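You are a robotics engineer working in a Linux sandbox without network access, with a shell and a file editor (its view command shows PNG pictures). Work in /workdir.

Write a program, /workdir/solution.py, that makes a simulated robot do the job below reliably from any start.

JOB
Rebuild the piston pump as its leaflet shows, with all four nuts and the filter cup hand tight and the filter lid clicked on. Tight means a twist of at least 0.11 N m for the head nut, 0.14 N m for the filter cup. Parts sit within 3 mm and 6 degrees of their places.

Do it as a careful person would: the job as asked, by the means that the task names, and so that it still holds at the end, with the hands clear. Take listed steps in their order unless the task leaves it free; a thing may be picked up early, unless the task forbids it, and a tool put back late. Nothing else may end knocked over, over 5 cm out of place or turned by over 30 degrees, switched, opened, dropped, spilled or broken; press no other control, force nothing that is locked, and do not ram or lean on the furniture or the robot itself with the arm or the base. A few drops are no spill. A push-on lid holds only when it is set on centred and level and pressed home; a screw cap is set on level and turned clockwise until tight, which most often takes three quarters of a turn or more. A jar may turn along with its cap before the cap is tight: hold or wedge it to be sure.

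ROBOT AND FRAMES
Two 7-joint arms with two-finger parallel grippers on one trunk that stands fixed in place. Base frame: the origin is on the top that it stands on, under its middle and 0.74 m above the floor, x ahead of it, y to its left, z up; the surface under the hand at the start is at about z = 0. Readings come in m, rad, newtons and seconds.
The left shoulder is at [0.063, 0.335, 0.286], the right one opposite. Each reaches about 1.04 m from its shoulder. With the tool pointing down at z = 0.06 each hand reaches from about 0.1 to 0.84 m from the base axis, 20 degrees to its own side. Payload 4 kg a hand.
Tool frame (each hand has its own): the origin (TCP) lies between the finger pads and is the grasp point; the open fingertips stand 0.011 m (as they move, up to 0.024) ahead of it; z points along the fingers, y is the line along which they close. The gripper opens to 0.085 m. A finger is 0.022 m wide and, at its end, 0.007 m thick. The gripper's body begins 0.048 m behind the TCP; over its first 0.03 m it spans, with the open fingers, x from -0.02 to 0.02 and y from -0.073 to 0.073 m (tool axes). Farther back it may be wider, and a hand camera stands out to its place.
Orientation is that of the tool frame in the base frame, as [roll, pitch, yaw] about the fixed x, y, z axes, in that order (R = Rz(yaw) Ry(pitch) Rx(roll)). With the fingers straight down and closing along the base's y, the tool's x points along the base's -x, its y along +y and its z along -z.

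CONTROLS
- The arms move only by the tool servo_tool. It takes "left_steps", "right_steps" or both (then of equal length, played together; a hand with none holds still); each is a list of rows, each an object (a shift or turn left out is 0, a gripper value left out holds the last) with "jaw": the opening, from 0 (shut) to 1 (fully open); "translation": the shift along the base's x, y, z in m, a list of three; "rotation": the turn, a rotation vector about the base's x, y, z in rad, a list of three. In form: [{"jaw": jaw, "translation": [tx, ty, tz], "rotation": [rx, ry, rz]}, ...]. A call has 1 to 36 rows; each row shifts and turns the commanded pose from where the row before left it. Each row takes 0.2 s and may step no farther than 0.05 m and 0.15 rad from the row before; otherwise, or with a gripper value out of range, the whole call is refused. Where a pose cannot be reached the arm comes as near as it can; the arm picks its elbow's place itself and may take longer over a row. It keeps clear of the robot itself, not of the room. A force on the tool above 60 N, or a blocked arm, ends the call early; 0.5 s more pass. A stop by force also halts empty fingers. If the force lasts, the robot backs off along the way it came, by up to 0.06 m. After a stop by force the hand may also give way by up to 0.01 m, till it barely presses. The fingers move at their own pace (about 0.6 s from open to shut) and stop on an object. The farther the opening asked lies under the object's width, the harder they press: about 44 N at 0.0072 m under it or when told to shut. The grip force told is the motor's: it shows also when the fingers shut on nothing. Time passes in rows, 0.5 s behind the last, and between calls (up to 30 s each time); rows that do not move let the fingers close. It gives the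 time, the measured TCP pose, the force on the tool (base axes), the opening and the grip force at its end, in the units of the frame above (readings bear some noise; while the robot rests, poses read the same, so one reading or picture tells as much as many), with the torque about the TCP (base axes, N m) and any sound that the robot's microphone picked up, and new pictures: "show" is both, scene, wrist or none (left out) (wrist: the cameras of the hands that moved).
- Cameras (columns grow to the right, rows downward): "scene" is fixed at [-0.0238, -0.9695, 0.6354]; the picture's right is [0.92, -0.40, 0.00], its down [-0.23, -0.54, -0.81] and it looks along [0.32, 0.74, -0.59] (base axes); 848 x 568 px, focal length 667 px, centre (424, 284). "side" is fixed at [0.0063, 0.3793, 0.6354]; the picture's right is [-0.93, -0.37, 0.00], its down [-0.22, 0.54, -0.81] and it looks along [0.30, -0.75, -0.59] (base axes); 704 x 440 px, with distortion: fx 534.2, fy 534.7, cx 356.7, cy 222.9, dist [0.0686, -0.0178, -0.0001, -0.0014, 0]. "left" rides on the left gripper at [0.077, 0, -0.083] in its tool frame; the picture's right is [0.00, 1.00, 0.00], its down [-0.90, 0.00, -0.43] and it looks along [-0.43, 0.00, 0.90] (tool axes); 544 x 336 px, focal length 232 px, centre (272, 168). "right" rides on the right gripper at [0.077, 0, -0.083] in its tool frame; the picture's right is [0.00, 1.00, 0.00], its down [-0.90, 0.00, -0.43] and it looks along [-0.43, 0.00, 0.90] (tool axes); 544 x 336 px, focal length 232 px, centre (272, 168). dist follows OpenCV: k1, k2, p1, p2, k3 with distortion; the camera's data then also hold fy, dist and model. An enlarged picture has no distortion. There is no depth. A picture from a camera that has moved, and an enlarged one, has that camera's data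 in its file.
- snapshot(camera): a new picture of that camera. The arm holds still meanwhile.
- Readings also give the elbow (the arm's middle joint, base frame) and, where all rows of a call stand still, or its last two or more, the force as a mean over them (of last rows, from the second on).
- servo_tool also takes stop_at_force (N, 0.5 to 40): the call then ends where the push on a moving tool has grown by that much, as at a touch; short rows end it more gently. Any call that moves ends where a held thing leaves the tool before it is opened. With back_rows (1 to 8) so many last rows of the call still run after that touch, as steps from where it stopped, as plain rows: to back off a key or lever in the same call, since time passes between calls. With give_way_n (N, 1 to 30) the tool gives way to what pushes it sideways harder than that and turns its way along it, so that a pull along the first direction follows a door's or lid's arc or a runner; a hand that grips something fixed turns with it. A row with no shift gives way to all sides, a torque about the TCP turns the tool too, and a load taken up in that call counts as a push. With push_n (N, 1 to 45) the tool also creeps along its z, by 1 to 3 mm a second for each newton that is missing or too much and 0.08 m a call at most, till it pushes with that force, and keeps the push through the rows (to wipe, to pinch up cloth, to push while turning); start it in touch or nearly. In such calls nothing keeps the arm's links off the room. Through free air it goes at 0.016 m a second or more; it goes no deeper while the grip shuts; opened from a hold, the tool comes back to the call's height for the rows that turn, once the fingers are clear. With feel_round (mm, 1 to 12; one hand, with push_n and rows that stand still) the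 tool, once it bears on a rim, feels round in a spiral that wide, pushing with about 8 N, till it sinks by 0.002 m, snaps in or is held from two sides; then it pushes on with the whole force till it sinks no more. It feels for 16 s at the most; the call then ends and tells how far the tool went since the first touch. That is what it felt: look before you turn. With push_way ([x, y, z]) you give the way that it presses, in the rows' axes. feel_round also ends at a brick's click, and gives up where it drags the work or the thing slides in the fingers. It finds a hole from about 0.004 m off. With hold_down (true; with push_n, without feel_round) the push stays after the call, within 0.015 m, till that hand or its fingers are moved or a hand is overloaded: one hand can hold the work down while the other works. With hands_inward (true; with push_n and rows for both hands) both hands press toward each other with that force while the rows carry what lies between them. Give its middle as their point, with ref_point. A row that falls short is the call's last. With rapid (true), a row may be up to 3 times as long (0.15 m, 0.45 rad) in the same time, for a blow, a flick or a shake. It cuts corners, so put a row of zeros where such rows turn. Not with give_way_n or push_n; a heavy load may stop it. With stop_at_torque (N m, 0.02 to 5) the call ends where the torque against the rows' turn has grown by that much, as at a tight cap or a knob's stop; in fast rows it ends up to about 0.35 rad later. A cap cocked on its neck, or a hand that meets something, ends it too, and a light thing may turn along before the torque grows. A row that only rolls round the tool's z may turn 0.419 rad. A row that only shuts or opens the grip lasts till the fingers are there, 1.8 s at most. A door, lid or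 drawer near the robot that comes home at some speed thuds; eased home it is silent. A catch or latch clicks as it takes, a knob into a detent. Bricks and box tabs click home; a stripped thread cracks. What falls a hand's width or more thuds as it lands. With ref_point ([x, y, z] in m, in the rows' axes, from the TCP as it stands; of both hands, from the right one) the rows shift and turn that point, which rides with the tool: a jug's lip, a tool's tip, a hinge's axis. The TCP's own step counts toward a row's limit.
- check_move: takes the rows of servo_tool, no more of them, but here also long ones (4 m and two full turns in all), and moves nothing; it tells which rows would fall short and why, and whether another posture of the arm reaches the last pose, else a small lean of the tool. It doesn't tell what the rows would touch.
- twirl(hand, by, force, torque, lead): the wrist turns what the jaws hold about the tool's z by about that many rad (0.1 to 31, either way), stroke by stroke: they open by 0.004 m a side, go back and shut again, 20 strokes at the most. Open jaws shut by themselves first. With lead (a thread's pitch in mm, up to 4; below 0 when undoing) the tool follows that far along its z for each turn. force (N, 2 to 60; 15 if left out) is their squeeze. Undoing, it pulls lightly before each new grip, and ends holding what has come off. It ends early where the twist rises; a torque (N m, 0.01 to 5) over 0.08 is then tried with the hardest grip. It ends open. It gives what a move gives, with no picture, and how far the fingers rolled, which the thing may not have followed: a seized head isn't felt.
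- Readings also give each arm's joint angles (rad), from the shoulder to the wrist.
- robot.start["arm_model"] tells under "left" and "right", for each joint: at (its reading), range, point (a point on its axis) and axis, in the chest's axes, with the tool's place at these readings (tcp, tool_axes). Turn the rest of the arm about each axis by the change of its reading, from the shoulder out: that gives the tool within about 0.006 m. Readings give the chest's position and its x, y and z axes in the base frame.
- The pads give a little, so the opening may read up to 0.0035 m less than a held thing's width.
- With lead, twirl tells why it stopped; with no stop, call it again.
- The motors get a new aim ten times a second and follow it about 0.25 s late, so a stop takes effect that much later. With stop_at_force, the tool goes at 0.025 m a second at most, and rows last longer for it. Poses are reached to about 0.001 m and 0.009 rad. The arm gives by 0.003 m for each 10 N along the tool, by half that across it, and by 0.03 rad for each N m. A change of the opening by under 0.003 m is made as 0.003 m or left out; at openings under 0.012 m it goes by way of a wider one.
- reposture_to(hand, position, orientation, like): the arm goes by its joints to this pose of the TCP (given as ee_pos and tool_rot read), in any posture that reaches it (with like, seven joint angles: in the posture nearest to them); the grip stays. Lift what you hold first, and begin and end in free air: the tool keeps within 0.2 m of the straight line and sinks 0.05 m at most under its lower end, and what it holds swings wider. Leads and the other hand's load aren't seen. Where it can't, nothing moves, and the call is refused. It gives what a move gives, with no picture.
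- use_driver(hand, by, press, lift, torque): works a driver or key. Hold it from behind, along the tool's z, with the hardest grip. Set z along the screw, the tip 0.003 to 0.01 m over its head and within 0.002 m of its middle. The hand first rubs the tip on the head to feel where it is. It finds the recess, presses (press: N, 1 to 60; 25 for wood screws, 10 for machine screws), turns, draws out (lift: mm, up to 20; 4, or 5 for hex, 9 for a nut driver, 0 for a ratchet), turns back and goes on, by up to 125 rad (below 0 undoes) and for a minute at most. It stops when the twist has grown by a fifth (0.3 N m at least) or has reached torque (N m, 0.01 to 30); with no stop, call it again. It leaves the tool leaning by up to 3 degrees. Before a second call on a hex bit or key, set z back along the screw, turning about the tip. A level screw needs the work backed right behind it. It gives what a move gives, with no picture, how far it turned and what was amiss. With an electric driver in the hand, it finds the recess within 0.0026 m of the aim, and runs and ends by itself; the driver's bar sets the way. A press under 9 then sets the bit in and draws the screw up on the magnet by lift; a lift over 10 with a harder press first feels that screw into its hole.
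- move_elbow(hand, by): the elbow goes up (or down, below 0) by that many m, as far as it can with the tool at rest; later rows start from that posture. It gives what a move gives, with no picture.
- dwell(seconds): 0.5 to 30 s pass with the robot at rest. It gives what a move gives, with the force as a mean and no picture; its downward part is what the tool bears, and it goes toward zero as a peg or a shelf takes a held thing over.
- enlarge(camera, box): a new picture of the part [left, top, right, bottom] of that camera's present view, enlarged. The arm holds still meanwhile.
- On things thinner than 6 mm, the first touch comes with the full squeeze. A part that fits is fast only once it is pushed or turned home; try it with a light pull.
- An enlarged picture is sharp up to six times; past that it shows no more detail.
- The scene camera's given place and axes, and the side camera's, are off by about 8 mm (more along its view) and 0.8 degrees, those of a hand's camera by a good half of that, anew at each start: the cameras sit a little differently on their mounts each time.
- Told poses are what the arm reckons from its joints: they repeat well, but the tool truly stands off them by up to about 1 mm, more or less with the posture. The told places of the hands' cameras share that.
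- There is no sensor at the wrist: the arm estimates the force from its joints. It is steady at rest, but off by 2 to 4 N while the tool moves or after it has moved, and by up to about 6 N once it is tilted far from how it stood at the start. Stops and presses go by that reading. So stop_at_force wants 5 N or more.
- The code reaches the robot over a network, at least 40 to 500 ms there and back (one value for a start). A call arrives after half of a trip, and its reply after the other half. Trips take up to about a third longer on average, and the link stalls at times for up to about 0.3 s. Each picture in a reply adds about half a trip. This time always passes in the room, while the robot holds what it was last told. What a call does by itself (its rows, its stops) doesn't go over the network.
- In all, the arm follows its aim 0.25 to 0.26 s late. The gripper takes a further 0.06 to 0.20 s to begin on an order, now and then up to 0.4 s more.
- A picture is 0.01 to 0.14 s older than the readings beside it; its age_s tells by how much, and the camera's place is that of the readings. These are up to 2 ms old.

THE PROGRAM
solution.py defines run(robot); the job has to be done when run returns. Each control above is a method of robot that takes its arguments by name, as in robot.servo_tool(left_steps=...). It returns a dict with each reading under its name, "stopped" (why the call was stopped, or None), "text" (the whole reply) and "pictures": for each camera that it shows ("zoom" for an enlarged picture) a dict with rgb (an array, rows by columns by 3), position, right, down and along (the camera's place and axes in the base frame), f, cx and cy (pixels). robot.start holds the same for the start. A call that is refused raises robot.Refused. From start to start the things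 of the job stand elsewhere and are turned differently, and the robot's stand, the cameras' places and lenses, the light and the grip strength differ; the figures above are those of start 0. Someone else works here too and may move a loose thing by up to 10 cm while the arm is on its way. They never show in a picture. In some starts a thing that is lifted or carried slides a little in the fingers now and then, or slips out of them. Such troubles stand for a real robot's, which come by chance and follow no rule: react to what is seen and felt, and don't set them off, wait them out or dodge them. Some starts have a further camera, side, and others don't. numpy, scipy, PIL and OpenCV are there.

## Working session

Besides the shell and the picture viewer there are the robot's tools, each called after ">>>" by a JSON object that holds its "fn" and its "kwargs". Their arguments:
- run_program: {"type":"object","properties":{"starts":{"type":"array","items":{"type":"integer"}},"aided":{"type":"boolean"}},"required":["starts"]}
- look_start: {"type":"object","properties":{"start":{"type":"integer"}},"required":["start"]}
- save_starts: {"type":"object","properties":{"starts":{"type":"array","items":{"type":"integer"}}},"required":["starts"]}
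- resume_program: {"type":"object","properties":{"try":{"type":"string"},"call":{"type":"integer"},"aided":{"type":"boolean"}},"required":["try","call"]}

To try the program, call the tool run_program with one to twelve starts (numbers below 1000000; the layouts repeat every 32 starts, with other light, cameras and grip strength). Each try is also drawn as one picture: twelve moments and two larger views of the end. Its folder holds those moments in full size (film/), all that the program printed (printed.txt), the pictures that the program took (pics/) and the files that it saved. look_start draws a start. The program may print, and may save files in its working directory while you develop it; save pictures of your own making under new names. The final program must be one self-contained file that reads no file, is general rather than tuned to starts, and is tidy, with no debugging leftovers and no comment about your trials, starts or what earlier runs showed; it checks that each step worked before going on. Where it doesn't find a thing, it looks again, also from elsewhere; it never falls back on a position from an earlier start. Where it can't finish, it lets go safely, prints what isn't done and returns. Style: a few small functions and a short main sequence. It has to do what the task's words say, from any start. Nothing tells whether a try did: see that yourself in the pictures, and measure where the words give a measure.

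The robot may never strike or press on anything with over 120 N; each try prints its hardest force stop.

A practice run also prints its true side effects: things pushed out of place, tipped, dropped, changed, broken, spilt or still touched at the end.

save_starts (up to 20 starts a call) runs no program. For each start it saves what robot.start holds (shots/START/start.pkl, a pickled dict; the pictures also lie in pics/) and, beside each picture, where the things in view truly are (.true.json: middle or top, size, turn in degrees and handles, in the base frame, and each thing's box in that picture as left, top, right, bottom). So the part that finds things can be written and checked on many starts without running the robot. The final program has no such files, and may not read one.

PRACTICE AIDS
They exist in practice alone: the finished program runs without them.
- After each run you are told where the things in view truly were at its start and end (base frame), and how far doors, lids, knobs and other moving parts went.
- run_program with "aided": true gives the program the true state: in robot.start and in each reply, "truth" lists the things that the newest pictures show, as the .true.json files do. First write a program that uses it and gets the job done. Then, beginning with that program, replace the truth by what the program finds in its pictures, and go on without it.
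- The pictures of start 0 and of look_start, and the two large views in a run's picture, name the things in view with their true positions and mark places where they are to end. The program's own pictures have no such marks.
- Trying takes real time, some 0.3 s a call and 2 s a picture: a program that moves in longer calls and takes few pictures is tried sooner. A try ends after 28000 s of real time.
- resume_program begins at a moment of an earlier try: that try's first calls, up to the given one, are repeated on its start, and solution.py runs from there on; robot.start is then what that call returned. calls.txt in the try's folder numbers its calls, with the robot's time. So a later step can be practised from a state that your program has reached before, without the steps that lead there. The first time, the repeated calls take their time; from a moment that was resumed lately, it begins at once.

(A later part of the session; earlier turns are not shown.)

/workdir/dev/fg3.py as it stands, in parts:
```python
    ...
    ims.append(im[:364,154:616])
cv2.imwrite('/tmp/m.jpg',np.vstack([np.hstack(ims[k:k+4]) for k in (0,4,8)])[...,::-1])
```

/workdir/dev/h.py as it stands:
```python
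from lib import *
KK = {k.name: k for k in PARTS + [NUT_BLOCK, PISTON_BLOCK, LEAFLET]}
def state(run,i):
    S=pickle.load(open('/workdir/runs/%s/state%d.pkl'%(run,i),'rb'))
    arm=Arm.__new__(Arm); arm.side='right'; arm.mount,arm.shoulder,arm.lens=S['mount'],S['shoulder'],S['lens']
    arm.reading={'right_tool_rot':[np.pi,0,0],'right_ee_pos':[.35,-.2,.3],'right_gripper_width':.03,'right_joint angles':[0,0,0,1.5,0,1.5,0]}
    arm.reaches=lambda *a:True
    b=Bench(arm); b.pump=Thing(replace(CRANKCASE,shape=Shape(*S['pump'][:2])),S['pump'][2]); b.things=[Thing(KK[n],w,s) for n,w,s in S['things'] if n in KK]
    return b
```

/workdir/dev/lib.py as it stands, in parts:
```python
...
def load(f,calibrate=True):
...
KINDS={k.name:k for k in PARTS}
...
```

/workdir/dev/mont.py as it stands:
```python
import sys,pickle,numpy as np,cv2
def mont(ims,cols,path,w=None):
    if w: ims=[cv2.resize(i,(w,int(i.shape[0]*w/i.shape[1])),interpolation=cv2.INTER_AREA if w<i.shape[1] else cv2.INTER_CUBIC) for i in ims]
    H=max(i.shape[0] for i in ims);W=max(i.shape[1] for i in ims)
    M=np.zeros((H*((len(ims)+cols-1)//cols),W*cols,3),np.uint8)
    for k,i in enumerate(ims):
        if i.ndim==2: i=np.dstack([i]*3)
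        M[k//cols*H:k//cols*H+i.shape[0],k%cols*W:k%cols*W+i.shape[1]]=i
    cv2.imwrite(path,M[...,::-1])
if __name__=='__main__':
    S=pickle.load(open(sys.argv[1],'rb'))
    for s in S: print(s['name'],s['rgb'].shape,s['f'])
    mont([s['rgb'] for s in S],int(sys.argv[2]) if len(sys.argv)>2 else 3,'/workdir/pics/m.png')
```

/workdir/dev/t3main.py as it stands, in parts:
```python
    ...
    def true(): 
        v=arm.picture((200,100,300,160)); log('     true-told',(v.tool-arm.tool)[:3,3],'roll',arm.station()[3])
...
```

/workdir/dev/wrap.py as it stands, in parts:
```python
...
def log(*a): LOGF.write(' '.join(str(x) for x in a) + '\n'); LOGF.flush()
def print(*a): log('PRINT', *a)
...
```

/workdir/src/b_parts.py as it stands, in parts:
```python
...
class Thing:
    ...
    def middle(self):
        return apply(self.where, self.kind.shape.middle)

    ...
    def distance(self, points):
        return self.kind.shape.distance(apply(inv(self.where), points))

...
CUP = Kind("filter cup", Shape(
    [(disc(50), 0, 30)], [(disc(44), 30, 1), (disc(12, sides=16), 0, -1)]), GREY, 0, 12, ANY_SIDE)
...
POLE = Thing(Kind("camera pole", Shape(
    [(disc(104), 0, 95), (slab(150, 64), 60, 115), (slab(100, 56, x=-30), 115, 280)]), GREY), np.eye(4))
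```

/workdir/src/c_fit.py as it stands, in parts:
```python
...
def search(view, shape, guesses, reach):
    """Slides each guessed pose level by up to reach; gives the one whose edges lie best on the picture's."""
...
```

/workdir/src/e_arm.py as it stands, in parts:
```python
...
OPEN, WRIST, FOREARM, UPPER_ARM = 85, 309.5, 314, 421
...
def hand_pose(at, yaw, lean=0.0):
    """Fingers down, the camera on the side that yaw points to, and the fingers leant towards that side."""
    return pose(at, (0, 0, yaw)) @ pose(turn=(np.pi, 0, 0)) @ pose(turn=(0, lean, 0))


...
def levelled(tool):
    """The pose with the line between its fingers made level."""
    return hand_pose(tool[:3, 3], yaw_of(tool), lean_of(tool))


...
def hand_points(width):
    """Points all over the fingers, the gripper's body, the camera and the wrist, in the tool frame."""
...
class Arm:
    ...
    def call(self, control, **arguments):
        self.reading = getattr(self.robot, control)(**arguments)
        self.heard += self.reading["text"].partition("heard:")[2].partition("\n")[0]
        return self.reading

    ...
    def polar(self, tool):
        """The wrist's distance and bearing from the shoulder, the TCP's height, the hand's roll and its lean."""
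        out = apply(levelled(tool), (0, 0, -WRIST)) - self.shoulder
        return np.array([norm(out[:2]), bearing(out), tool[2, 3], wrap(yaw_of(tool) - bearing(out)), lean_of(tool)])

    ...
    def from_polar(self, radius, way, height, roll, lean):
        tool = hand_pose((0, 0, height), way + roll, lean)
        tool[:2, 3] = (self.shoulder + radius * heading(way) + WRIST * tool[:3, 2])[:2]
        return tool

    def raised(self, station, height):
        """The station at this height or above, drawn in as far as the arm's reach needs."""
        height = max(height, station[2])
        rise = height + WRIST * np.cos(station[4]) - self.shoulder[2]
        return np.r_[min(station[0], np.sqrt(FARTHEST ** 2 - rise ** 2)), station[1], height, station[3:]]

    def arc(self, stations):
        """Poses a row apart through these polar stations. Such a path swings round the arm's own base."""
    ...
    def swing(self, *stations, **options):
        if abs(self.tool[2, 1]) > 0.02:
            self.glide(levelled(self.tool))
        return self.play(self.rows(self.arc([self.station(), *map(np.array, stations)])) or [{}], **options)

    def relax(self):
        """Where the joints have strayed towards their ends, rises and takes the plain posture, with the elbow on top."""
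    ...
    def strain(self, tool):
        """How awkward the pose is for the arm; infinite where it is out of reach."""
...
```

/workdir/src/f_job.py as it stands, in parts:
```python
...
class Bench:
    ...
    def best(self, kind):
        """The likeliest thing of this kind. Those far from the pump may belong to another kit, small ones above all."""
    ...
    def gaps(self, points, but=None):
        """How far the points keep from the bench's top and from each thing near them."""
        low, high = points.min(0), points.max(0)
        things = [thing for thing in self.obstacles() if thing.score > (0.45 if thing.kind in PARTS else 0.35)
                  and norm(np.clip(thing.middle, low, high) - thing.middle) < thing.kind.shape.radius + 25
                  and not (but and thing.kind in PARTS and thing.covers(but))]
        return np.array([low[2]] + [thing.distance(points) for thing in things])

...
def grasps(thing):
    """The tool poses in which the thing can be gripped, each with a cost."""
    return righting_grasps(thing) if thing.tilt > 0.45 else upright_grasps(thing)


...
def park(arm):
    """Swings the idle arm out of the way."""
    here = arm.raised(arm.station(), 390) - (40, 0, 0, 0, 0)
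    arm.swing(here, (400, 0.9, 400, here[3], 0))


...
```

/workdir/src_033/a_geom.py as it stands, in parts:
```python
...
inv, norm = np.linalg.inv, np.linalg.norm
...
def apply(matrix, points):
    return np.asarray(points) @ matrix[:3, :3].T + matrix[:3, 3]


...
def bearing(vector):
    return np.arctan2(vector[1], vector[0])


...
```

>>> {"fn": "look_start", "kwargs": {"start": 110}}

```text
clock: 0.0
left_ee_pos: [0.4589, -0.0296, 0.3641]
left_tool_rot: [-3.142, 0.0, -3.142]
left_wrist_force: [0.0, 0.0, 0.0]
left_moment: [0.0, 0.0, 0.0]
left_gripper_width: 0.0851
left_grasp_force: 0.1
left_joint angles: [0.778, 0.56, 0.103, 0.911, -0.054, 1.672, 2.443]
left_elbow: [0.2229, 0.1758, 0.642]
right_ee_pos: [0.4246, -0.5666, 0.3157]
right_tool_rot: [-3.142, 0.0, 3.141]
right_wrist_force: [0.0, 0.0, 0.0]
right_moment: [0.0, 0.0, 0.0]
right_gripper_width: 0.0851
right_grasp_force: 0.1
right_joint angles: [-0.225, 0.319, 0.497, 1.477, -0.152, 1.384, -2.414]
right_elbow: [0.19, -0.366, 0.684]
chest position: [0.0, 0.0001, 0.2858]
chest axes: [[1.0, 0.0, 0.0], [0.0, 1.0, 0.0], [0.0, 0.0, 1.0]]
pictures: runs/037_start110/pics/000_scene.png, runs/037_start110/pics/000_right.png, runs/037_start110/pics/000_left.png, runs/037_start110/pics/000_side.png
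```

View /workdir/runs/037_start110/pics/000_scene.png

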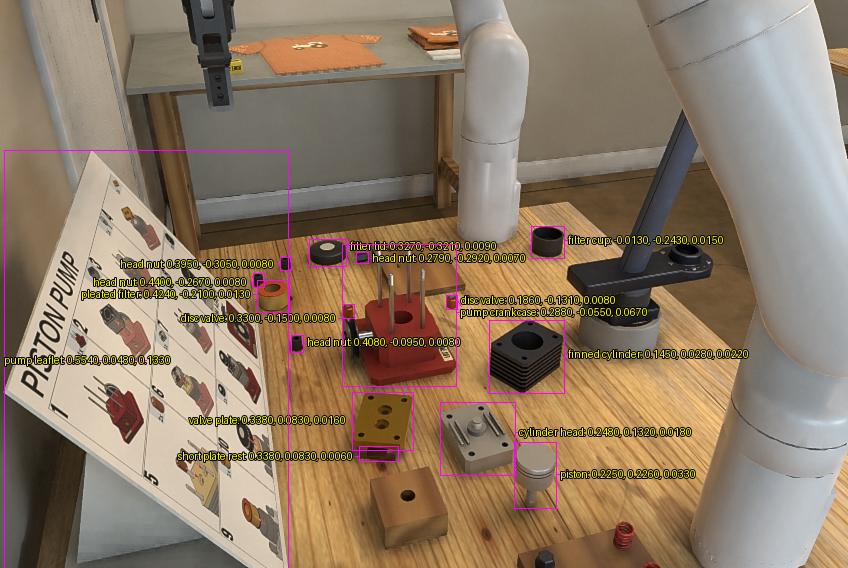

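```bash
cd /workdir; ls; ls shots | head -50; grep -n "check" runs/036_start110/log.txt | sed -n 1,3p | cut -c1-330; ls runs/*_start14 runs/*_start46 runs/*_start78 -d
```

```text
build.py
dev
hov.py
lay.py
lg.sh
pics
runs
shots
solution.py
src
src_033
src_bak_025
st.sh
start0
summ.py
tr.sh
vv.py
0
1
10
11
12
13
14
15
16
17
18
19
2
20
21
22
23
24
25
26
27
28
29
3
30
31
4
5
6
7
8
9
507:  #505 check right hand would fall short: row 10, 11, 12, 13, 14, 15 (row 10: the arm would meet the robot's body; short by 0.049 m and 0.262 rad; another posture of the arm reaches the last pose)
508:  #506 check right hand would fall short: row 10, 11, 12, 13, 14, 15, 16, 17 (row 10: the arm would meet the robot's body; short by 0.042 m and 0.244 rad; another posture of the arm reaches the last pose)
509:  #507 check right hand would fall short: row 10, 11, 12, 13, 14, 15, 16 (row 10: the arm would meet the robot's body; short by 0.042 m and 0.227 rad; another posture of the arm reaches the last pose)
runs/008_start14
runs/022_start46
runs/032_start78
runs/033_start78
runs/034_start14
runs/035_start78
```

```bash
cd /workdir/dev; cat > near.py <<'E'
from lib import *
import json
rows=[]
for s in range(32):
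    T={}
    for f in glob.glob('/workdir/shots/%d/pics/*.true.json'%s)+glob.glob('/workdir/shots/%d/*.true.json'%s):
        J=json.load(open(f)); J=J if isinstance(J,list) else J.get('things',J)
        for t in J:
            c=t.get('centre') or t.get('middle')
            if c: T[(t['name'],round(c[0],2),round(c[1],2))]=np.array(c)*1e3
    S=pickle.load(open('/workdir/shots/%d/start.pkl'%s,'rb')); j=np.array(S['arm_model']['right']['point'])+S['chest position']; sh=j[0,:2]*1e3
    pump=[c for k,c in T.items() if k[0]=='pump crankcase']
    out=['%s(%.0f,%.0f) r%.0f b%.2f p%.0f'%(k[0].split()[-1],*c[:2],norm(c[:2]-sh),bearing(c[:2]-sh),norm(c[:2])) for k,c in T.items() if k[0] in KINDS and (norm(c[:2]-sh)<175 or bearing(c[:2]-sh)>1.4 or norm(c[:2])<130 or norm(c[:2]-sh)>640)]
    print(s,pump[0][:2].round() if pump else None,sh.round(),*out)
E
python near.py
```

```text
0 None [  60. -330.] nut(178,-248) r144 b0.61 p305 cup(193,-359) r136 b-0.21 p408
1 None [  60. -330.] nut(151,-412) r122 b-0.73 p439 nut(212,-352) r153 b-0.14 p411 nut(183,-222) r164 b0.72 p288
2 [ 338. -105.] [  60. -330.] piston(539,168) r691 b0.80 p565 nut(151,-409) r120 b-0.72 p436
3 [288. -55.] [  60. -330.] valve(145,-383) r100 b-0.56 p410 head(72,134) r464 b1.54 p152
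4 [ 338. -105.] [  60. -330.] piston(377,229) r643 b1.06 p441
5 None [  60. -330.]
6 None [  60. -330.] filter(146,-463) r158 b-1.00 p485 nut(182,-407) r144 b-0.56 p446 cup(115,-229) r115 b1.07 p256
7 [ 338. -105.] [  60. -330.] nut(167,-261) r127 b0.57 p310
8 [288. -55.] [  60. -330.] cylinder(85,-128) r204 b1.45 p154 nut(137,-248) r112 b0.82 p283 nut(225,-380) r172 b-0.29 p442
9 [ 338. -155.] [  60. -330.] nut(213,-256) r170 b0.45 p333 nut(149,-418) r125 b-0.78 p444
10 [ 338. -105.] [  60. -330.] head(94,101) r432 b1.49 p138 filter(84,-202) r130 b1.39 p219
11 [288. -55.] [  60. -330.] valve(117,-208) r135 b1.13 p239 valve(98,-34) r299 b1.44 p104 nut(187,-384) r138 b-0.40 p427
12 None [  60. -330.] head(95,-79) r254 b1.43 p124 cup(198,-243) r163 b0.56 p313
13 None [  60. -330.] head(113,-20) r315 b1.40 p115 nut(208,-397) r163 b-0.42 p448 nut(234,-341) r174 b-0.06 p414
14 [288. -55.] [  60. -330.] cup(-13,-243) r114 b2.27 p243
15 [ 338. -105.] [  60. -330.]
16 [ 338. -105.] [  60. -330.] cylinder(116,-49) r287 b1.37 p126 piston(568,160) r706 b0.77 p590 valve(217,-407) r175 b-0.46 p461
17 None [  60. -330.] valve(148,-409) r118 b-0.73 p435 head(127,-178) r166 b1.15 p219 nut(183,-288) r130 b0.33 p341
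18 None [  60. -330.] filter(120,-236) r112 b1.00 p265
19 [ 338. -105.] [  60. -330.] nut(186,-382) r136 b-0.39 p425 nut(185,-413) r150 b-0.59 p453 lid(95,-182) r152 b1.34 p205
20 None [  60. -330.] cylinder(185,-444) r169 b-0.74 p481
21 None [  60. -330.] piston(490,181) r668 b0.87 p522 lid(15,-222) r117 b1.97 p223
22 [ 338. -105.] [  60. -330.] head(129,15) r352 b1.37 p130 nut(158,-192) r169 b0.96 p249
23 [ 338. -205.] [  60. -330.] head(109,-189) r149 b1.24 p218 nut(166,-414) r135 b-0.67 p446
24 [ 338. -105.] [  60. -330.] piston(532,233) r735 b0.87 p581 nut(152,-379) r104 b-0.49 p408
25 None [  60. -330.] cylinder(471,232) r696 b0.94 p525
26 [ 338. -405.] [  60. -330.] cylinder(150,-207) r152 b0.94 p256 head(112,-425) r108 b-1.07 p440 nut(216,-365) r160 b-0.22 p424 nut(195,-439) r174 b-0.68 p480
27 None [  60. -330.] nut(26,-189) r145 b1.81 p191
28 None [  60. -330.] cylinder(233,-309) r174 b0.12 p387 piston(104,-450) r128 b-1.22 p462
29 None [  60. -330.] valve(194,-306) r136 b0.18 p362 head(108,-70) r264 b1.39 p129 nut(203,-274) r154 b0.37 p341 nut(193,-357) r136 b-0.20 p406
30 None [  60. -330.] nut(228,-295) r172 b0.21 p373
31 None [  60. -330.] nut(188,-361) r132 b-0.24 p407 nut(155,-411) r125 b-0.71 p439
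```

```bash
cd /workdir; cat build.py; cat > dev/x_reach.py <<'E'

def run(robot):
    park(Arm(robot, "left")); arm = Arm(robot, "right"); arm.call("dwell", seconds=0.5)
    arm.swing(arm.raised(arm.station(), 330)); arm.swing((300, 0.6, 250, 0, 0)); arm.relax()
    rng = np.random.default_rng(int(arm.lens['f'] * 1e4)); out = []
    while len(out) < 420:
        way, radius, lean, roll = rng.uniform(1.0, 3.0), rng.uniform(230, 480), rng.uniform(-0.38, 1.1), rng.uniform(-2.85, 2.85)
        tool = arm.from_polar(radius, way, rng.uniform(25, 110), roll, lean)
        span = norm(apply(tool, (0, 0, -WRIST)) - arm.shoulder)
        if span < 250 or tool[0, 3] < -90 or norm(tool[:2, 3] - arm.shoulder[:2]) < 95: continue
        if POLE.distance(apply(tool, hand_points(60))) < 0: continue
        station = arm.polar(tool); path = arm.arc([arm.station(), station]); rows = arm.rows(path[::-1 - len(path) // 30][::-1])
        text = robot.check_move(right_steps=rows)["text"]; out.append((station, tool, len(rows), text))
    pickle.dump((out, arm.shoulder), open('reach.pkl', 'wb'))
E
python build.py extra=dev/x_reach.py
```

```text
"""build.py [final] [last=N] [resume=path] [extra=file] [keep=1]"""
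import sys,glob
o=dict(a.split('=') if '=' in a else (a,1) for a in sys.argv[1:])
s=''.join(open(f).read() for f in sorted(glob.glob('/workdir/src/[a-z]_*.py')))
if 'final' not in o:
    s+='\nRESUME=%r\nLAST=%s\nKEEP=%s\nNOSCREW=%s\nLIMIT=%s\n'%(open(o['resume'],'rb').read() if 'resume' in o else None,o.get('last'),o.get('keep',0),o.get('noscrew',0),o.get('limit',3000))
    if 'last' in o and 'resume' not in o: s+='del STEPS[LAST:]\n'
    s+=open('/workdir/dev/wrap.py').read()
    if 'extra' in o: s+=open(o['extra']).read()
compile(s,'solution.py','exec'); open('/workdir/solution.py','w').write(s); print(len(s.split('\n')),'lines')
1452 lines
```

>>> {"fn": "run_program", "kwargs": {"starts": [110,14,46]}}

```text
start 110: the program ran to its end; ended at 109 s after 424 calls; force stops 0; side effects: none; picture: runs/038_start110/film.png
truly, at the start (base frame, m): finned cylinder middle [0.145, 0.028, 0.022], turned 28.0 degrees; piston middle [0.225, 0.226, 0.033], turned -104.0 degrees; valve plate middle [0.338, 0.083, 0.016], turned -113.0 degrees; disc valve middle [0.33, -0.15, 0.008], turned -63.0 degrees; disc valve middle [0.186, -0.131, 0.008], turned 113.0 degrees; cylinder head middle [0.248, 0.132, 0.018], turned 94.0 degrees; pleated filter middle [0.424, -0.21, 0.013], turned -94.0 degrees; head nut middle [0.44, -0.267, 0.008], turned -109.0 degrees; head nut middle [0.395, -0.305, 0.008], turned -97.0 degrees; head nut middle [0.279, -0.292, 0.007], turned 88.0 degrees; head nut middle [0.408, -0.095, 0.008], turned -8.0 degrees; filter cup middle [-0.013, -0.243, 0.015], turned -105.0 degrees; filter lid middle [0.327, -0.321, 0.009], turned -54.0 degrees; pump leaflet middle [0.554, 0.048, 0.133], turned -92.0 degrees; pump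 crankcase middle [0.288, -0.055, 0.067], turned -90.0 degrees; short plate rest middle [0.338, 0.083, 0.006], turned -113.0 degrees
truly, at the end (base frame, m): finned cylinder middle [0.145, 0.028, 0.022], turned 28.0 degrees; piston middle [0.225, 0.226, 0.033], turned -104.0 degrees; valve plate middle [0.338, 0.083, 0.016], turned -113.0 degrees; disc valve middle [0.33, -0.15, 0.008], turned -63.0 degrees; disc valve middle [0.186, -0.131, 0.008], turned 113.0 degrees; cylinder head middle [0.248, 0.132, 0.018], turned 94.0 degrees; pleated filter middle [0.424, -0.21, 0.013], turned -94.0 degrees; head nut middle [0.44, -0.267, 0.008], turned -109.0 degrees; head nut middle [0.395, -0.305, 0.008], turned -97.0 degrees; head nut middle [0.279, -0.292, 0.007], turned 88.0 degrees; head nut middle [0.408, -0.095, 0.008], turned -8.0 degrees; filter cup middle [-0.013, -0.243, 0.015], turned -105.0 degrees; filter lid middle [0.327, -0.321, 0.009], turned -54.0 degrees; pump crankcase middle [0.288, -0.055, 0.067], turned -90.0 degrees; pegged nut block middle [0.206, -0.24, 0.009], turned -89.0 degrees; short plate rest middle [0.338, 0.083, 0.006], turned -113.0 degrees

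start 14: the program ran to its end; ended at 89 s after 424 calls; force stops 0; side effects: none; picture: runs/038_start14/film.png
truly, at the start (base frame, m): finned cylinder middle [0.145, 0.028, 0.022], turned 28.0 degrees; piston middle [0.225, 0.226, 0.033], turned -104.0 degrees; valve plate middle [0.338, 0.083, 0.016], turned -113.0 degrees; disc valve middle [0.33, -0.15, 0.008], turned -63.0 degrees; disc valve middle [0.186, -0.131, 0.008], turned 113.0 degrees; cylinder head middle [0.248, 0.132, 0.018], turned 94.0 degrees; pleated filter middle [0.424, -0.21, 0.013], turned -94.0 degrees; head nut middle [0.44, -0.267, 0.008], turned -109.0 degrees; head nut middle [0.395, -0.305, 0.008], turned -97.0 degrees; head nut middle [0.279, -0.292, 0.007], turned 88.0 degrees; head nut middle [0.408, -0.095, 0.008], turned -8.0 degrees; filter cup middle [-0.013, -0.243, 0.015], turned -105.0 degrees; filter lid middle [0.327, -0.321, 0.009], turned -54.0 degrees; pump leaflet middle [0.554, 0.048, 0.133], turned -92.0 degrees; pump crankcase middle [0.288, -0.055, 0.067], turned -90.0 degrees; short plate rest middle [0.338, 0.083, 0.006], turned -113.0 degrees
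truly, at the end (base frame, m): finned cylinder middle [0.145, 0.028, 0.022], turned 28.0 degrees; piston middle [0.225, 0.226, 0.033], turned -104.0 degrees; valve plate middle [0.338, 0.083, 0.016], turned -113.0 degrees; disc valve middle [0.33, -0.15, 0.008], turned -63.0 degrees; disc valve middle [0.186, -0.131, 0.008], turned 113.0 degrees; cylinder head middle [0.248, 0.132, 0.018], turned 94.0 degrees; pleated filter middle [0.424, -0.21, 0.013], turned -94.0 degrees; head nut middle [0.44, -0.267, 0.008], turned -109.0 degrees; head nut middle [0.395, -0.305, 0.008], turned -97.0 degrees; head nut middle [0.279, -0.292, 0.007], turned 88.0 degrees; head nut middle [0.408, -0.095, 0.008], turned -8.0 degrees; filter cup middle [-0.013, -0.243, 0.015], turned -105.0 degrees; filter lid middle [0.327, -0.321, 0.009], turned -54.0 degrees; pump crankcase middle [0.288, -0.055, 0.067], turned -90.0 degrees; pegged nut block middle [0.206, -0.24, 0.009], turned -89.0 degrees; short plate rest middle [0.338, 0.083, 0.006], turned -113.0 degrees

start 46: the program ran to its end; ended at 42 s after 424 calls; force stops 0; side effects: none; picture: runs/038_start46/film.png
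truly, at the start (base frame, m): finned cylinder middle [0.145, 0.028, 0.022], turned 28.0 degrees; piston middle [0.225, 0.226, 0.033], turned -104.0 degrees; valve plate middle [0.338, 0.084, 0.016], turned -113.0 degrees; disc valve middle [0.33, -0.15, 0.008], turned -63.0 degrees; disc valve middle [0.186, -0.131, 0.008], turned 113.0 degrees; cylinder head middle [0.248, 0.132, 0.018], turned 94.0 degrees; pleated filter middle [0.424, -0.209, 0.013], turned -94.0 degrees; head nut middle [0.44, -0.267, 0.008], turned -109.0 degrees; head nut middle [0.395, -0.305, 0.008], turned -97.0 degrees; head nut middle [0.279, -0.292, 0.007], turned 88.0 degrees; head nut middle [0.408, -0.095, 0.008], turned -7.0 degrees; filter cup middle [-0.013, -0.243, 0.015], turned -105.0 degrees; filter lid middle [0.327, -0.321, 0.009], turned -54.0 degrees; pump leaflet middle [0.554, 0.048, 0.133], turned -92.0 degrees; short plate rest middle [0.338, 0.084, 0.006], turned -113.0 degrees; pump crankcase middle [0.288, -0.055, 0.067], turned -90.0 degrees
truly, at the end (base frame, m): finned cylinder middle [0.145, 0.028, 0.022], turned 28.0 degrees; piston middle [0.225, 0.226, 0.033], turned -104.0 degrees; valve plate middle [0.338, 0.084, 0.016], turned -113.0 degrees; disc valve middle [0.33, -0.15, 0.008], turned -63.0 degrees; disc valve middle [0.186, -0.131, 0.008], turned 113.0 degrees; cylinder head middle [0.248, 0.132, 0.018], turned 94.0 degrees; pleated filter middle [0.424, -0.209, 0.013], turned -94.0 degrees; head nut middle [0.44, -0.267, 0.008], turned -109.0 degrees; head nut middle [0.395, -0.305, 0.008], turned -97.0 degrees; head nut middle [0.279, -0.292, 0.007], turned 88.0 degrees; head nut middle [0.408, -0.095, 0.008], turned -7.0 degrees; filter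 cup middle [-0.013, -0.243, 0.015], turned -105.0 degrees; filter lid middle [0.327, -0.321, 0.009], turned -54.0 degrees; pump crankcase middle [0.288, -0.055, 0.067], turned -90.0 degrees; pegged nut block middle [0.206, -0.24, 0.009], turned -89.0 degrees; short plate rest middle [0.338, 0.084, 0.006], turned -113.0 degrees
```

```bash
cd /workdir/dev; cat > rr.py <<'E'
from lib import *
D=[]
for f in glob.glob('/workdir/runs/038_*/reach.pkl'): o,sh=pickle.load(open(f,'rb')); D+=o
import collections
C=collections.Counter(); R=[]
for st,tool,n,text in D:
    m=re.search(r'\(row (\d+): (.*?);',text); why=m[2] if m else 'ok'; C[why]+=1
    w=apply(tool,(0,0,-WRIST)); R.append((*st,*w,*tool[:3,3],0 if why=='ok' else 1 if 'body' in why else 2,'another posture' in text))
print(C); R=np.array(R)
im=np.full((700,1400,3),255,np.uint8)
for r in R:
    col=[(0,160,0),(0,0,255),(255,0,0)][int(r[11])]
    cv2.circle(im,(int(350-r[6]*.9-100),int(400-r[5]*1.2)),3,col,-1)
    cv2.circle(im,(int(700+(r[1]-1)*340),int(690-(r[0]-230)*2.6)),3,col,-1)
cv2.drawMarker(im,(250,400),(0,0,0)); cv2.drawMarker(im,(int(250+330*.9),400-72),(0,0,0))
for w in np.arange(1,3.1,.25): cv2.putText(im,'%.2f'%w,(int(690+(w-1)*340),15),0,.5,(0,0,0))
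for r in range(250,481,50): cv2.putText(im,'%d'%r,(660,int(690-(r-230)*2.6)),0,.5,(0,0,0))
cv2.imwrite('/tmp/m.jpg',im)
E
python rr.py
```

```text
Counter({'ok': 1096, "the arm would meet the robot's body": 155, 'the arm would meet the other arm': 6, 'joint 7 at its end (1 is at the shoulder)': 3})
```

View /tmp/m.jpg

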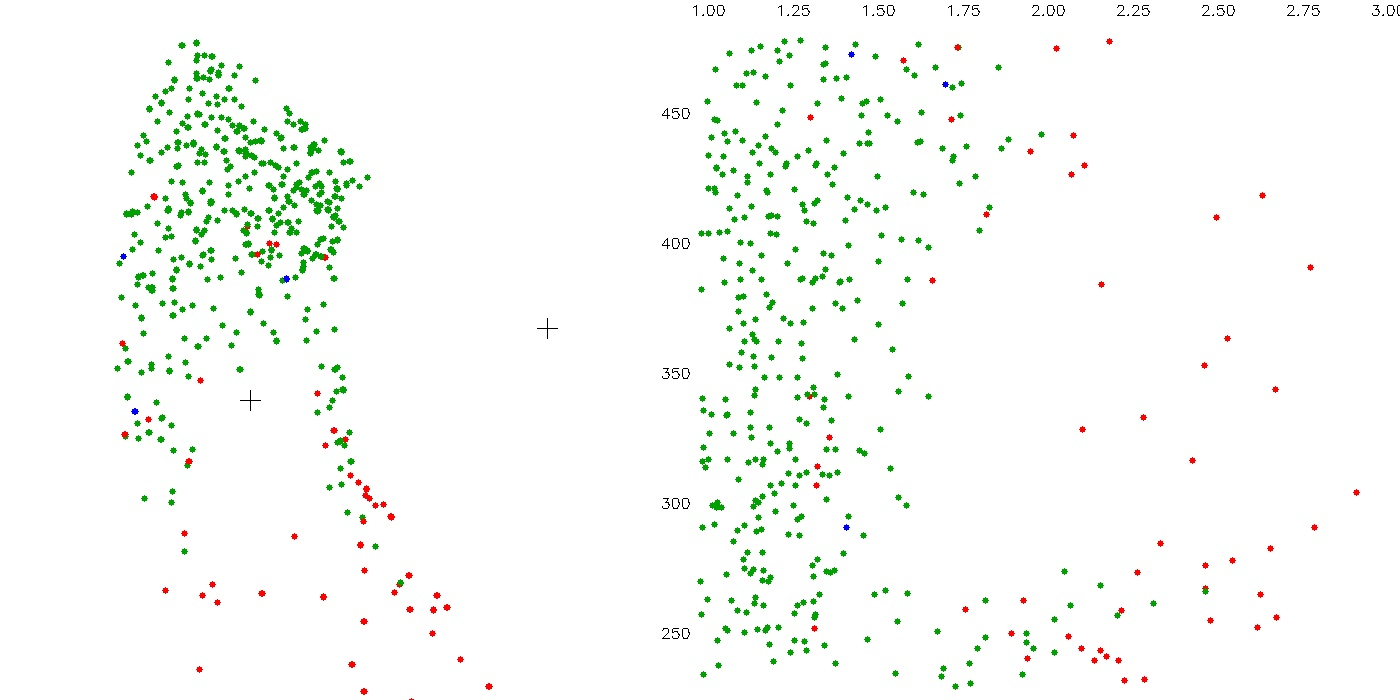

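```bash
cd /workdir/dev; cat > c14.py <<'E'
from h import *
b=state('036_start110',10); t=b.best(CUP); print(t.middle,[ (o.kind.name,o.middle.round()) for o in b.things if norm(o.middle-t.middle)<200])
for tool,cost in grasps(t):
    out=apply(levelled(tool),(0,0,-WRIST))-b.arm.shoulder
    if norm(out)>235 and b.arm.polar(tool)[1]<2.2: print(b.arm.polar(tool),'span %.0f'%norm(out),'strain %.1f'%b.arm.strain(tool),b.gaps(apply(tool,hand_points(62)),t).round(1))
E
python c14.py
```

```text
[ -12.34 -243.11   15.  ] [('filter cup', array([ -12., -243.,   15.])), ('head nut', array([  22., -305.,    8.])), ('head nut', array([ -87., -404.,   19.])), ('disc valve', array([   2., -403.,   19.])), ('head nut', array([-113., -411.,   19.])), ('head nut', array([  81., -282.,    7.])), ('head nut', array([  19., -254.,   19.])), ('disc valve', array([  43., -403.,   19.])), ('disc valve', array([  15., -423.,    8.])), ('head nut', array([ -53., -402.,   19.])), ('disc valve', array([  79., -272.,   19.])), ('disc valve', array([  14., -403.,    7.])), ('piston', array([  66., -266.,   30.])), ('disc valve', array([  54., -403.,    7.])), ('disc valve', array([  75., -410.,   19.])), ('filter lid', array([  63., -297.,   19.])), ('filter cup', array([  62., -282.,   26.]))]
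[260.23  -3.13  34.95  -2.71   0.7 ] span 261 strain inf [ 13.7 142.7]
[235.63  -2.93  34.94  -2.64   0.7 ] span 236 strain inf [ 13.7 154.7]
[238.04   1.2   34.94   2.65   0.7 ] span 238 strain inf [13.7 70.7 69.5 88.6]
[243.24   1.43  35.28   2.68   0.62] span 243 strain inf [13.9 76.4 36.1]
[262.34   1.4   34.95   2.71   0.7 ] span 263 strain 32.7 [13.7 73.2 36.8]
[242.62   1.64  35.45   2.73   0.54] span 243 strain inf [14.  19.1]
[263.26   1.61  35.28   2.76   0.62] span 263 strain 32.3 [13.9 84.8  5.5]
[283.04   1.58  34.95   2.79   0.7 ] span 283 strain 35.6 [13.7 82.9 -2.9]
[235.69   1.83  35.46   2.8    0.46] span 237 strain inf [14.1 32. ]
[257.87   1.8   35.43   2.83   0.54] span 258 strain 32.1 [14.  10.4]
[279.23   1.78  35.26   2.86   0.62] span 279 strain inf [13.9 -9.9]
[299.59   1.76  34.94   2.88   0.7 ] span 300 strain inf [ 13.7 -26.3]
[246.06   1.98  35.47   2.91   0.46] span 248 strain inf [14.1 34.1]
[268.92   1.96  35.45   2.93   0.54] span 269 strain inf [14.  12.8]
[290.84   1.95  35.28   2.95   0.62] span 291 strain inf [13.9 -7.2]
[311.64   1.93  34.95   2.96   0.7 ] span 312 strain inf [ 13.7 -25.8]
[252.27   2.13  35.47   3.03   0.46] span 254 strain inf [14.1 44.5]
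[275.55   2.12  35.45   3.04   0.54] span 276 strain inf [14.  24.7]
[297.8    2.11  35.28   3.05   0.62] span 298 strain inf [13.9  6.1]
[318.87   2.1   34.95   3.05   0.7 ] span 319 strain inf [13.7 -5.3]
```

```bash
cd /workdir; cat > dev/x_reach.py <<'E'

def run(robot):
    park(Arm(robot, "left")); arm = Arm(robot, "right"); arm.call("dwell", seconds=0.5)
    arm.swing(arm.raised(arm.station(), 330)); arm.swing((350, 0.9, 250, 0, 0)); arm.relax(); out = []
    for at in [(-13, -243), (-40, -280), (-40, -200), (-70, -250)]:
      for lean in (-0.8, -0.7, -0.62, -0.54, 0.54, 0.62, 0.7, 0.8, 0.9, 1.0):
        for yaw in np.arange(36) * np.pi / 18:
            tool = hand_pose((*at, 35), yaw, lean); station = arm.polar(tool)
            span = norm(apply(tool, (0, 0, -WRIST)) - arm.shoulder)
            if span < 245 or not 0 < station[1] < 2.1 or abs(station[3]) > 2.95 or POLE.distance(apply(tool, hand_points(60))) < -5: continue
            res = []
            top = arm.raised(station, 170)
            for stations in ([arm.station(), station], [arm.station(), top * (1, 1, 1, 1, 0), top, station]):
                path = arm.arc(stations); rows = arm.rows(path[::-1 - len(path) // 30][::-1])
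                text = robot.check_move(right_steps=rows)["text"]; res.append('%d rows ' % len(rows) + (text.partition('fall short')[2].partition('(')[2][:130] if 'fall short' in text else 'ok'))
            log(at, station, '%.0f' % span, *res)
E
python build.py extra=dev/x_reach.py
```

```text
1454 lines
```

>>> {"fn": "run_program", "kwargs": {"starts": [110]}}

```text
start 110: the program ran to its end; ended at 67 s after 236 calls; force stops 0; side effects: none; picture: runs/039_start110/film.png
truly, at the start (base frame, m): finned cylinder middle [0.145, 0.028, 0.022], turned 28.0 degrees; piston middle [0.225, 0.226, 0.033], turned -104.0 degrees; valve plate middle [0.338, 0.083, 0.016], turned -113.0 degrees; disc valve middle [0.33, -0.15, 0.008], turned -63.0 degrees; disc valve middle [0.186, -0.131, 0.008], turned 113.0 degrees; cylinder head middle [0.248, 0.132, 0.018], turned 94.0 degrees; pleated filter middle [0.424, -0.21, 0.013], turned -94.0 degrees; head nut middle [0.44, -0.267, 0.008], turned -109.0 degrees; head nut middle [0.395, -0.305, 0.008], turned -97.0 degrees; head nut middle [0.279, -0.292, 0.007], turned 88.0 degrees; head nut middle [0.408, -0.095, 0.008], turned -8.0 degrees; filter cup middle [-0.013, -0.243, 0.015], turned -105.0 degrees; filter lid middle [0.327, -0.321, 0.009], turned -54.0 degrees; pump leaflet middle [0.554, 0.048, 0.133], turned -92.0 degrees; pump crankcase middle [0.288, -0.055, 0.067], turned -90.0 degrees; short plate rest middle [0.338, 0.083, 0.006], turned -113.0 degrees
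truly, at the end (base frame, m): finned cylinder middle [0.145, 0.028, 0.022], turned 28.0 degrees; piston middle [0.225, 0.226, 0.033], turned -104.0 degrees; valve plate middle [0.338, 0.083, 0.016], turned -113.0 degrees; disc valve middle [0.33, -0.15, 0.008], turned -63.0 degrees; disc valve middle [0.186, -0.131, 0.008], turned 113.0 degrees; cylinder head middle [0.248, 0.132, 0.018], turned 94.0 degrees; pleated filter middle [0.424, -0.21, 0.013], turned -94.0 degrees; head nut middle [0.44, -0.267, 0.008], turned -109.0 degrees; head nut middle [0.395, -0.305, 0.008], turned -97.0 degrees; head nut middle [0.279, -0.292, 0.007], turned 88.0 degrees; head nut middle [0.408, -0.095, 0.008], turned -8.0 degrees; filter cup middle [-0.013, -0.243, 0.015], turned -105.0 degrees; filter lid middle [0.327, -0.321, 0.009], turned -54.0 degrees; pump crankcase middle [0.288, -0.055, 0.067], turned -90.0 degrees; short plate rest middle [0.338, 0.083, 0.006], turned -113.0 degrees; pegged nut block middle [0.206, -0.24, 0.009], turned -89.0 degrees
```

```bash
cd /workdir; sed -E "s/the arm would meet the robot's body/BODY/g; s/another posture of the arm reaches the last pose/ALT/g; s/short by//g; s/  +/ /g" runs/039_start110/log.txt | cut -c1-170 | awk 'NR<=75'; wc -l runs/039_start110/log.txt
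```

```text
(-13, -243) [249.29 1.17 35. -0.47 -0.8 ] 252 13 rows row 13: BODY; 0.025 m and 0.052 rad; no clear posture reaches the last pose from here; it 13 rows row 10: BODY; 0.02
(-13, -243) [266.27 1.31 35. -0.43 -0.8 ] 269 14 rows ok 13 rows ok
(-13, -243) [281.75 1.44 35. -0.39 -0.8 ] 284 15 rows ok 14 rows ok
(-13, -243) [295.55 1.56 35. -0.34 -0.8 ] 298 16 rows ok 15 rows ok
(-13, -243) [245.91 1.34 35. -0.47 -0.7 ] 246 13 rows ok 13 rows row 11: BODY; 0.034 m and 0.0 rad; ALT)
(-13, -243) [260.94 1.47 35. -0.42 -0.7 ] 261 14 rows ok 14 rows ok
(-13, -243) [274.3 1.59 35. -0.37 -0.7 ] 275 15 rows ok 14 rows ok
(-13, -243) [256.14 1.62 35. -0.39 -0.62] 256 15 rows ok 15 rows ok
(-13, -243) [267.28 1.73 35. -0.33 -0.62] 267 16 rows ok 15 rows ok
(-13, -243) [276.54 1.84 35. -0.27 -0.62] 277 17 rows ok 16 rows row 6: BODY; 0.005 m and 0.017 rad; ALT)
(-13, -243) [283.83 1.95 35. -0.2 -0.62] 284 18 rows ok 17 rows row 6: BODY; 0.005 m and 0.017 rad; ALT)
(-13, -243) [289.08 2.05 35. -0.13 -0.62] 289 19 rows row 17: BODY; 0.02 m and 0.07 rad; ALT) 18 rows row 6: BODY; 0.004 m and 0.017 rad; ALT)
(-13, -243) [247.8 1.75 35. -0.36 -0.54] 248 15 rows ok 15 rows ok
(-13, -243) [256.63 1.86 35. -0.29 -0.54] 257 16 rows ok 15 rows row 8: BODY; 0.022 m and 0.052 rad; ALT)
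(-13, -243) [263.57 1.96 35. -0.22 -0.54] 264 17 rows ok 16 rows row 8: BODY; 0.025 m and 0.07 rad; ALT)
(-13, -243) [268.58 2.07 35. -0.15 -0.54] 269 18 rows ok 17 rows row 7: BODY; 0.036 m and 0.105 rad; ALT)
(-13, -243) [247.8 1.75 35. 2.78 0.54] 248 15 rows row 8: BODY; 0.004 m and 0.017 rad; ALT) 17 rows ok
(-13, -243) [256.63 1.86 35. 2.85 0.54] 257 16 rows row 8: BODY; 0.004 m and 0.017 rad; ALT) 18 rows row 12: BODY; 0.017 m and 0.227 rad; ALT)
(-13, -243) [263.57 1.96 35. 2.92 0.54] 264 17 rows row 9: BODY; 0.03 m and 0.175 rad; ALT) 18 rows row 11: BODY; 0.015 m and 0.192 rad; ALT)
(-13, -243) [256.14 1.62 35. 2.75 0.62] 256 15 rows row 9: BODY; 0.021 m and 0.122 rad; ALT) 17 rows ok
(-13, -243) [267.28 1.73 35. 2.81 0.62] 267 16 rows row 9: BODY; 0.015 m and 0.087 rad; ALT) 17 rows row 12: BODY; 0.015 m and 0.227 rad; ALT)
(-13, -243) [276.54 1.84 35. 2.87 0.62] 277 16 rows row 9: BODY; 0.043 m and 0.244 rad; ALT) 18 rows row 12: BODY; 0.024 m and 0.314 rad; ALT)
(-13, -243) [283.83 1.95 35. 2.94 0.62] 284 17 rows row 9: BODY; 0.025 m and 0.14 rad; ALT) 19 rows row 12: BODY; 0.025 m and 0.297 rad; ALT)
(-13, -243) [245.91 1.34 35. 2.67 0.7 ] 246 28 rows row 19: BODY; 0.012 m and 0.052 rad; ALT) 16 rows ok
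(-13, -243) [260.94 1.47 35. 2.72 0.7 ] 261 29 rows row 18: BODY; 0.004 m and 0.017 rad; ALT) 16 rows ok
(-13, -243) [274.3 1.59 35. 2.78 0.7 ] 275 15 rows row 9: BODY; 0.025 m and 0.14 rad; ALT) 17 rows ok
(-13, -243) [249.29 1.17 35. 2.67 0.8 ] 252 27 rows row 19: BODY; 0.008 m and 0.035 rad; no clear posture reaches the last pose from here; it 15 rows row 14: BODY; 0.034 
(-13, -243) [266.27 1.31 35. 2.71 0.8 ] 269 28 rows row 19: BODY; 0.015 m and 0.07 rad; ALT) 16 rows ok
(-13, -243) [281.75 1.44 35. 2.75 0.8 ] 284 15 rows row 10: BODY; 0.037 m and 0.175 rad; ALT) 17 rows ok
(-13, -243) [295.55 1.56 35. 2.8 0.8 ] 298 16 rows row 10: BODY; 0.033 m and 0.175 rad; ALT) 17 rows ok
(-13, -243) [249.14 0.99 35. 2.68 0.9 ] 256 27 rows row 20: BODY; 0.012 m and 0.052 rad; no clear posture reaches the last pose from here; it 15 rows row 13: BODY; 0.019 
(-13, -243) [267.63 1.14 35. 2.7 0.9 ] 274 28 rows row 20: BODY; 0.02 m and 0.087 rad; no clear posture reaches the last pose from here; it d 16 rows row 15: BODY; 0.028 
(-13, -243) [284.93 1.28 35. 2.74 0.9 ] 291 29 rows row 20: BODY; 0.02 m and 0.087 rad; ALT) 17 rows ok
(-13, -243) [300.75 1.41 35. 2.78 0.9 ] 306 15 rows row 10: BODY; 0.042 m and 0.209 rad; ALT) 17 rows ok
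(-13, -243) [314.88 1.54 35. 2.82 0.9 ] 320 16 rows row 9: BODY; 0.032 m and 0.14 rad; ALT) 18 rows ok
(-13, -243) [245.88 0.8 35. 2.69 1. ] 260 26 rows row 26: BODY; 0.023 m and 0.087 rad; no clear posture reaches the last pose from here; it 15 rows row 13: BODY; 0.047 m 
(-13, -243) [265.35 0.96 35. 2.71 1. ] 278 27 rows row 20: BODY; 0.018 m and 0.07 rad; no clear posture reaches the last pose from here; it d 16 rows row 14: BODY; 0.019 
(-13, -243) [284.03 1.11 35. 2.73 1. ] 296 29 rows row 20: BODY; 0.005 m and 0.017 rad; no clear posture reaches the last pose from here; it 16 rows row 15: BODY; 0.018 m
(-13, -243) [301.56 1.25 35. 2.76 1. ] 313 15 rows row 11: BODY; 0.049 m and 0.209 rad; ALT) 17 rows ok
(-13, -243) [317.64 1.39 35. 2.8 1. ] 328 16 rows row 10: BODY; 0.05 m and 0.227 rad; ALT) 18 rows ok
(-13, -243) [332.02 1.52 35. 2.84 1. ] 342 16 rows row 9: BODY; 0.033 m and 0.14 rad; ALT) 18 rows ok
(-40, -280) [259.65 1.66 35. -0.44 -0.8 ] 262 17 rows row 17: BODY; 0.006 m and 0.017 rad; no clear posture reaches the last pose from here; it 16 rows row 13: BODY; 0.01
(-40, -280) [275.49 1.8 35. -0.4 -0.8 ] 278 19 rows ok 17 rows row 7: BODY; 0.029 m and 0.052 rad; ALT)
(-40, -280) [289.73 1.92 35. -0.35 -0.8 ] 292 20 rows row 19: BODY; 0.012 m and 0.035 rad; no clear posture reaches the last pose from here; it 18 rows row 7: BODY; 0.037
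(-40, -280) [302.18 2.05 35. -0.3 -0.8 ] 304 21 rows row 17: BODY; 0.021 m and 0.052 rad; ALT) 18 rows row 6: BODY; 0.028 m and 0.07 rad; ALT)
(-40, -280) [254.79 1.83 35. -0.43 -0.7 ] 255 18 rows ok 16 rows ok
(-40, -280) [268.59 1.95 35. -0.38 -0.7 ] 269 19 rows ok 17 rows row 6: BODY; 0.003 m and 0.0 rad; ALT)
(-40, -280) [280.65 2.07 35. -0.33 -0.7 ] 281 20 rows ok 18 rows row 6: BODY; 0.005 m and 0.017 rad; ALT)
(-40, -280) [250.55 1.98 35. -0.41 -0.62] 251 19 rows ok 17 rows row 8: BODY; 0.018 m and 0.035 rad; ALT)
(-40, -280) [262.2 2.09 35. -0.35 -0.62] 262 20 rows ok 18 rows row 6: BODY; 0.007 m and 0.017 rad; ALT)
(-40, -280) [250.55 1.98 35. 2.73 0.62] 251 16 rows row 8: BODY; 0.019 m and 0.105 rad; ALT) 18 rows row 11: BODY; 0.022 m and 0.262 rad; ALT)
(-40, -280) [262.2 2.09 35. 2.79 0.62] 262 17 rows row 9: BODY; 0.041 m and 0.209 rad; ALT) 19 rows row 11: BODY; 0.024 m and 0.262 rad; ALT)
(-40, -280) [254.79 1.83 35. 2.71 0.7 ] 255 16 rows row 9: BODY; 0.034 m and 0.175 rad; ALT) 17 rows row 11: BODY; 0.015 m and 0.192 rad; ALT)
(-40, -280) [268.59 1.95 35. 2.76 0.7 ] 269 17 rows row 8: BODY; 0.007 m and 0.035 rad; ALT) 18 rows row 11: BODY; 0.019 m and 0.227 rad; ALT)
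(-40, -280) [280.65 2.07 35. 2.82 0.7 ] 281 17 rows row 8: BODY; 0.043 m and 0.227 rad; ALT) 19 rows row 10: BODY; 0.006 m and 0.07 rad; ALT)
(-40, -280) [259.65 1.66 35. 2.7 0.8 ] 262 16 rows row 9: BODY; 0.01 m and 0.052 rad; no clear posture reaches the last pose from here; it do 17 rows row 16: BODY; 0.003 
(-40, -280) [275.49 1.8 35. 2.74 0.8 ] 278 16 rows row 8: BODY; 0.03 m and 0.157 rad; ALT) 18 rows row 12: BODY; 0.021 m and 0.279 rad; ALT)
(-40, -280) [289.73 1.92 35. 2.79 0.8 ] 292 17 rows row 8: BODY; 0.014 m and 0.07 rad; no clear posture reaches the last pose from here; it do 19 rows row 12: BODY; 0.026
(-40, -280) [302.18 2.05 35. 2.84 0.8 ] 304 18 rows row 8: BODY; 0.01 m and 0.052 rad; ALT) 19 rows row 9: BODY; 0.017 m and 0.175 rad; ALT)
(-40, -280) [242.15 1.34 35. 2.68 0.9 ] 249 29 rows row 19: BODY; 0.021 m and 0.087 rad; no clear posture reaches the last pose from here; it 17 rows row 15: BODY; 0.03 m
(-40, -280) [260.72 1.49 35. 2.7 0.9 ] 267 15 rows row 8: BODY; 0.003 m and 0.017 rad; no clear posture reaches the last pose from here; it d 17 rows row 15: BODY; 0.004 
(-40, -280) [278.24 1.63 35. 2.73 0.9 ] 284 16 rows row 8: BODY; 0.01 m and 0.052 rad; ALT) 18 rows row 13: BODY; 0.01 m and 0.14 rad; ALT)
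(-40, -280) [239. 1.14 35. 2.7 1. ] 253 29 rows row 20: BODY; 0.025 m and 0.105 rad; no clear posture reaches the last pose from here) 16 rows row 14: BODY; 0.057 m and 0
(-40, -280) [258.35 1.31 35. 2.71 1. ] 272 15 rows row 10: BODY; 0.031 m and 0.122 rad; no clear posture reaches the last pose from here; it 17 rows row 15: BODY; 0.029 m
(-40, -280) [277.1 1.46 35. 2.73 1. ] 289 16 rows row 9: BODY; 0.028 m and 0.122 rad; no clear posture reaches the last pose from here; it d 18 rows row 16: BODY; 0.004 m
(-40, -200) [257.98 1.21 35. -0.68 -0.8 ] 260 13 rows ok 13 rows ok
(-40, -200) [281.48 1.32 35. -0.62 -0.8 ] 284 14 rows ok 13 rows ok
(-40, -200) [303. 1.43 35. -0.56 -0.8 ] 305 15 rows ok 14 rows ok
(-40, -200) [263.4 1.37 35. -0.67 -0.7 ] 264 13 rows ok 13 rows ok
(-40, -200) [284.04 1.47 35. -0.6 -0.7 ] 284 14 rows ok 13 rows ok
(-40, -200) [248.38 1.42 35. -0.72 -0.62] 248 13 rows ok 13 rows ok
(-40, -200) [268.11 1.51 35. -0.64 -0.62] 268 14 rows ok 14 rows ok
(-40, -200) [251.81 1.56 35. -0.69 -0.54] 252 14 rows ok 13 rows ok
(-40, -200) [268.49 1.65 35. -0.6 -0.54] 269 14 rows ok 14 rows row 7: BODY; 0.006 m and 0.0 rad; ALT)
(-40, -200) [319.26 2.08 35. -0.16 -0.54] 320 18 rows row 12: BODY; 0.01 m and 0.035 rad; ALT) 17 rows row 6: BODY; 0.009 m and 0.017 rad; ALT)
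116 runs/039_start110/log.txt
```

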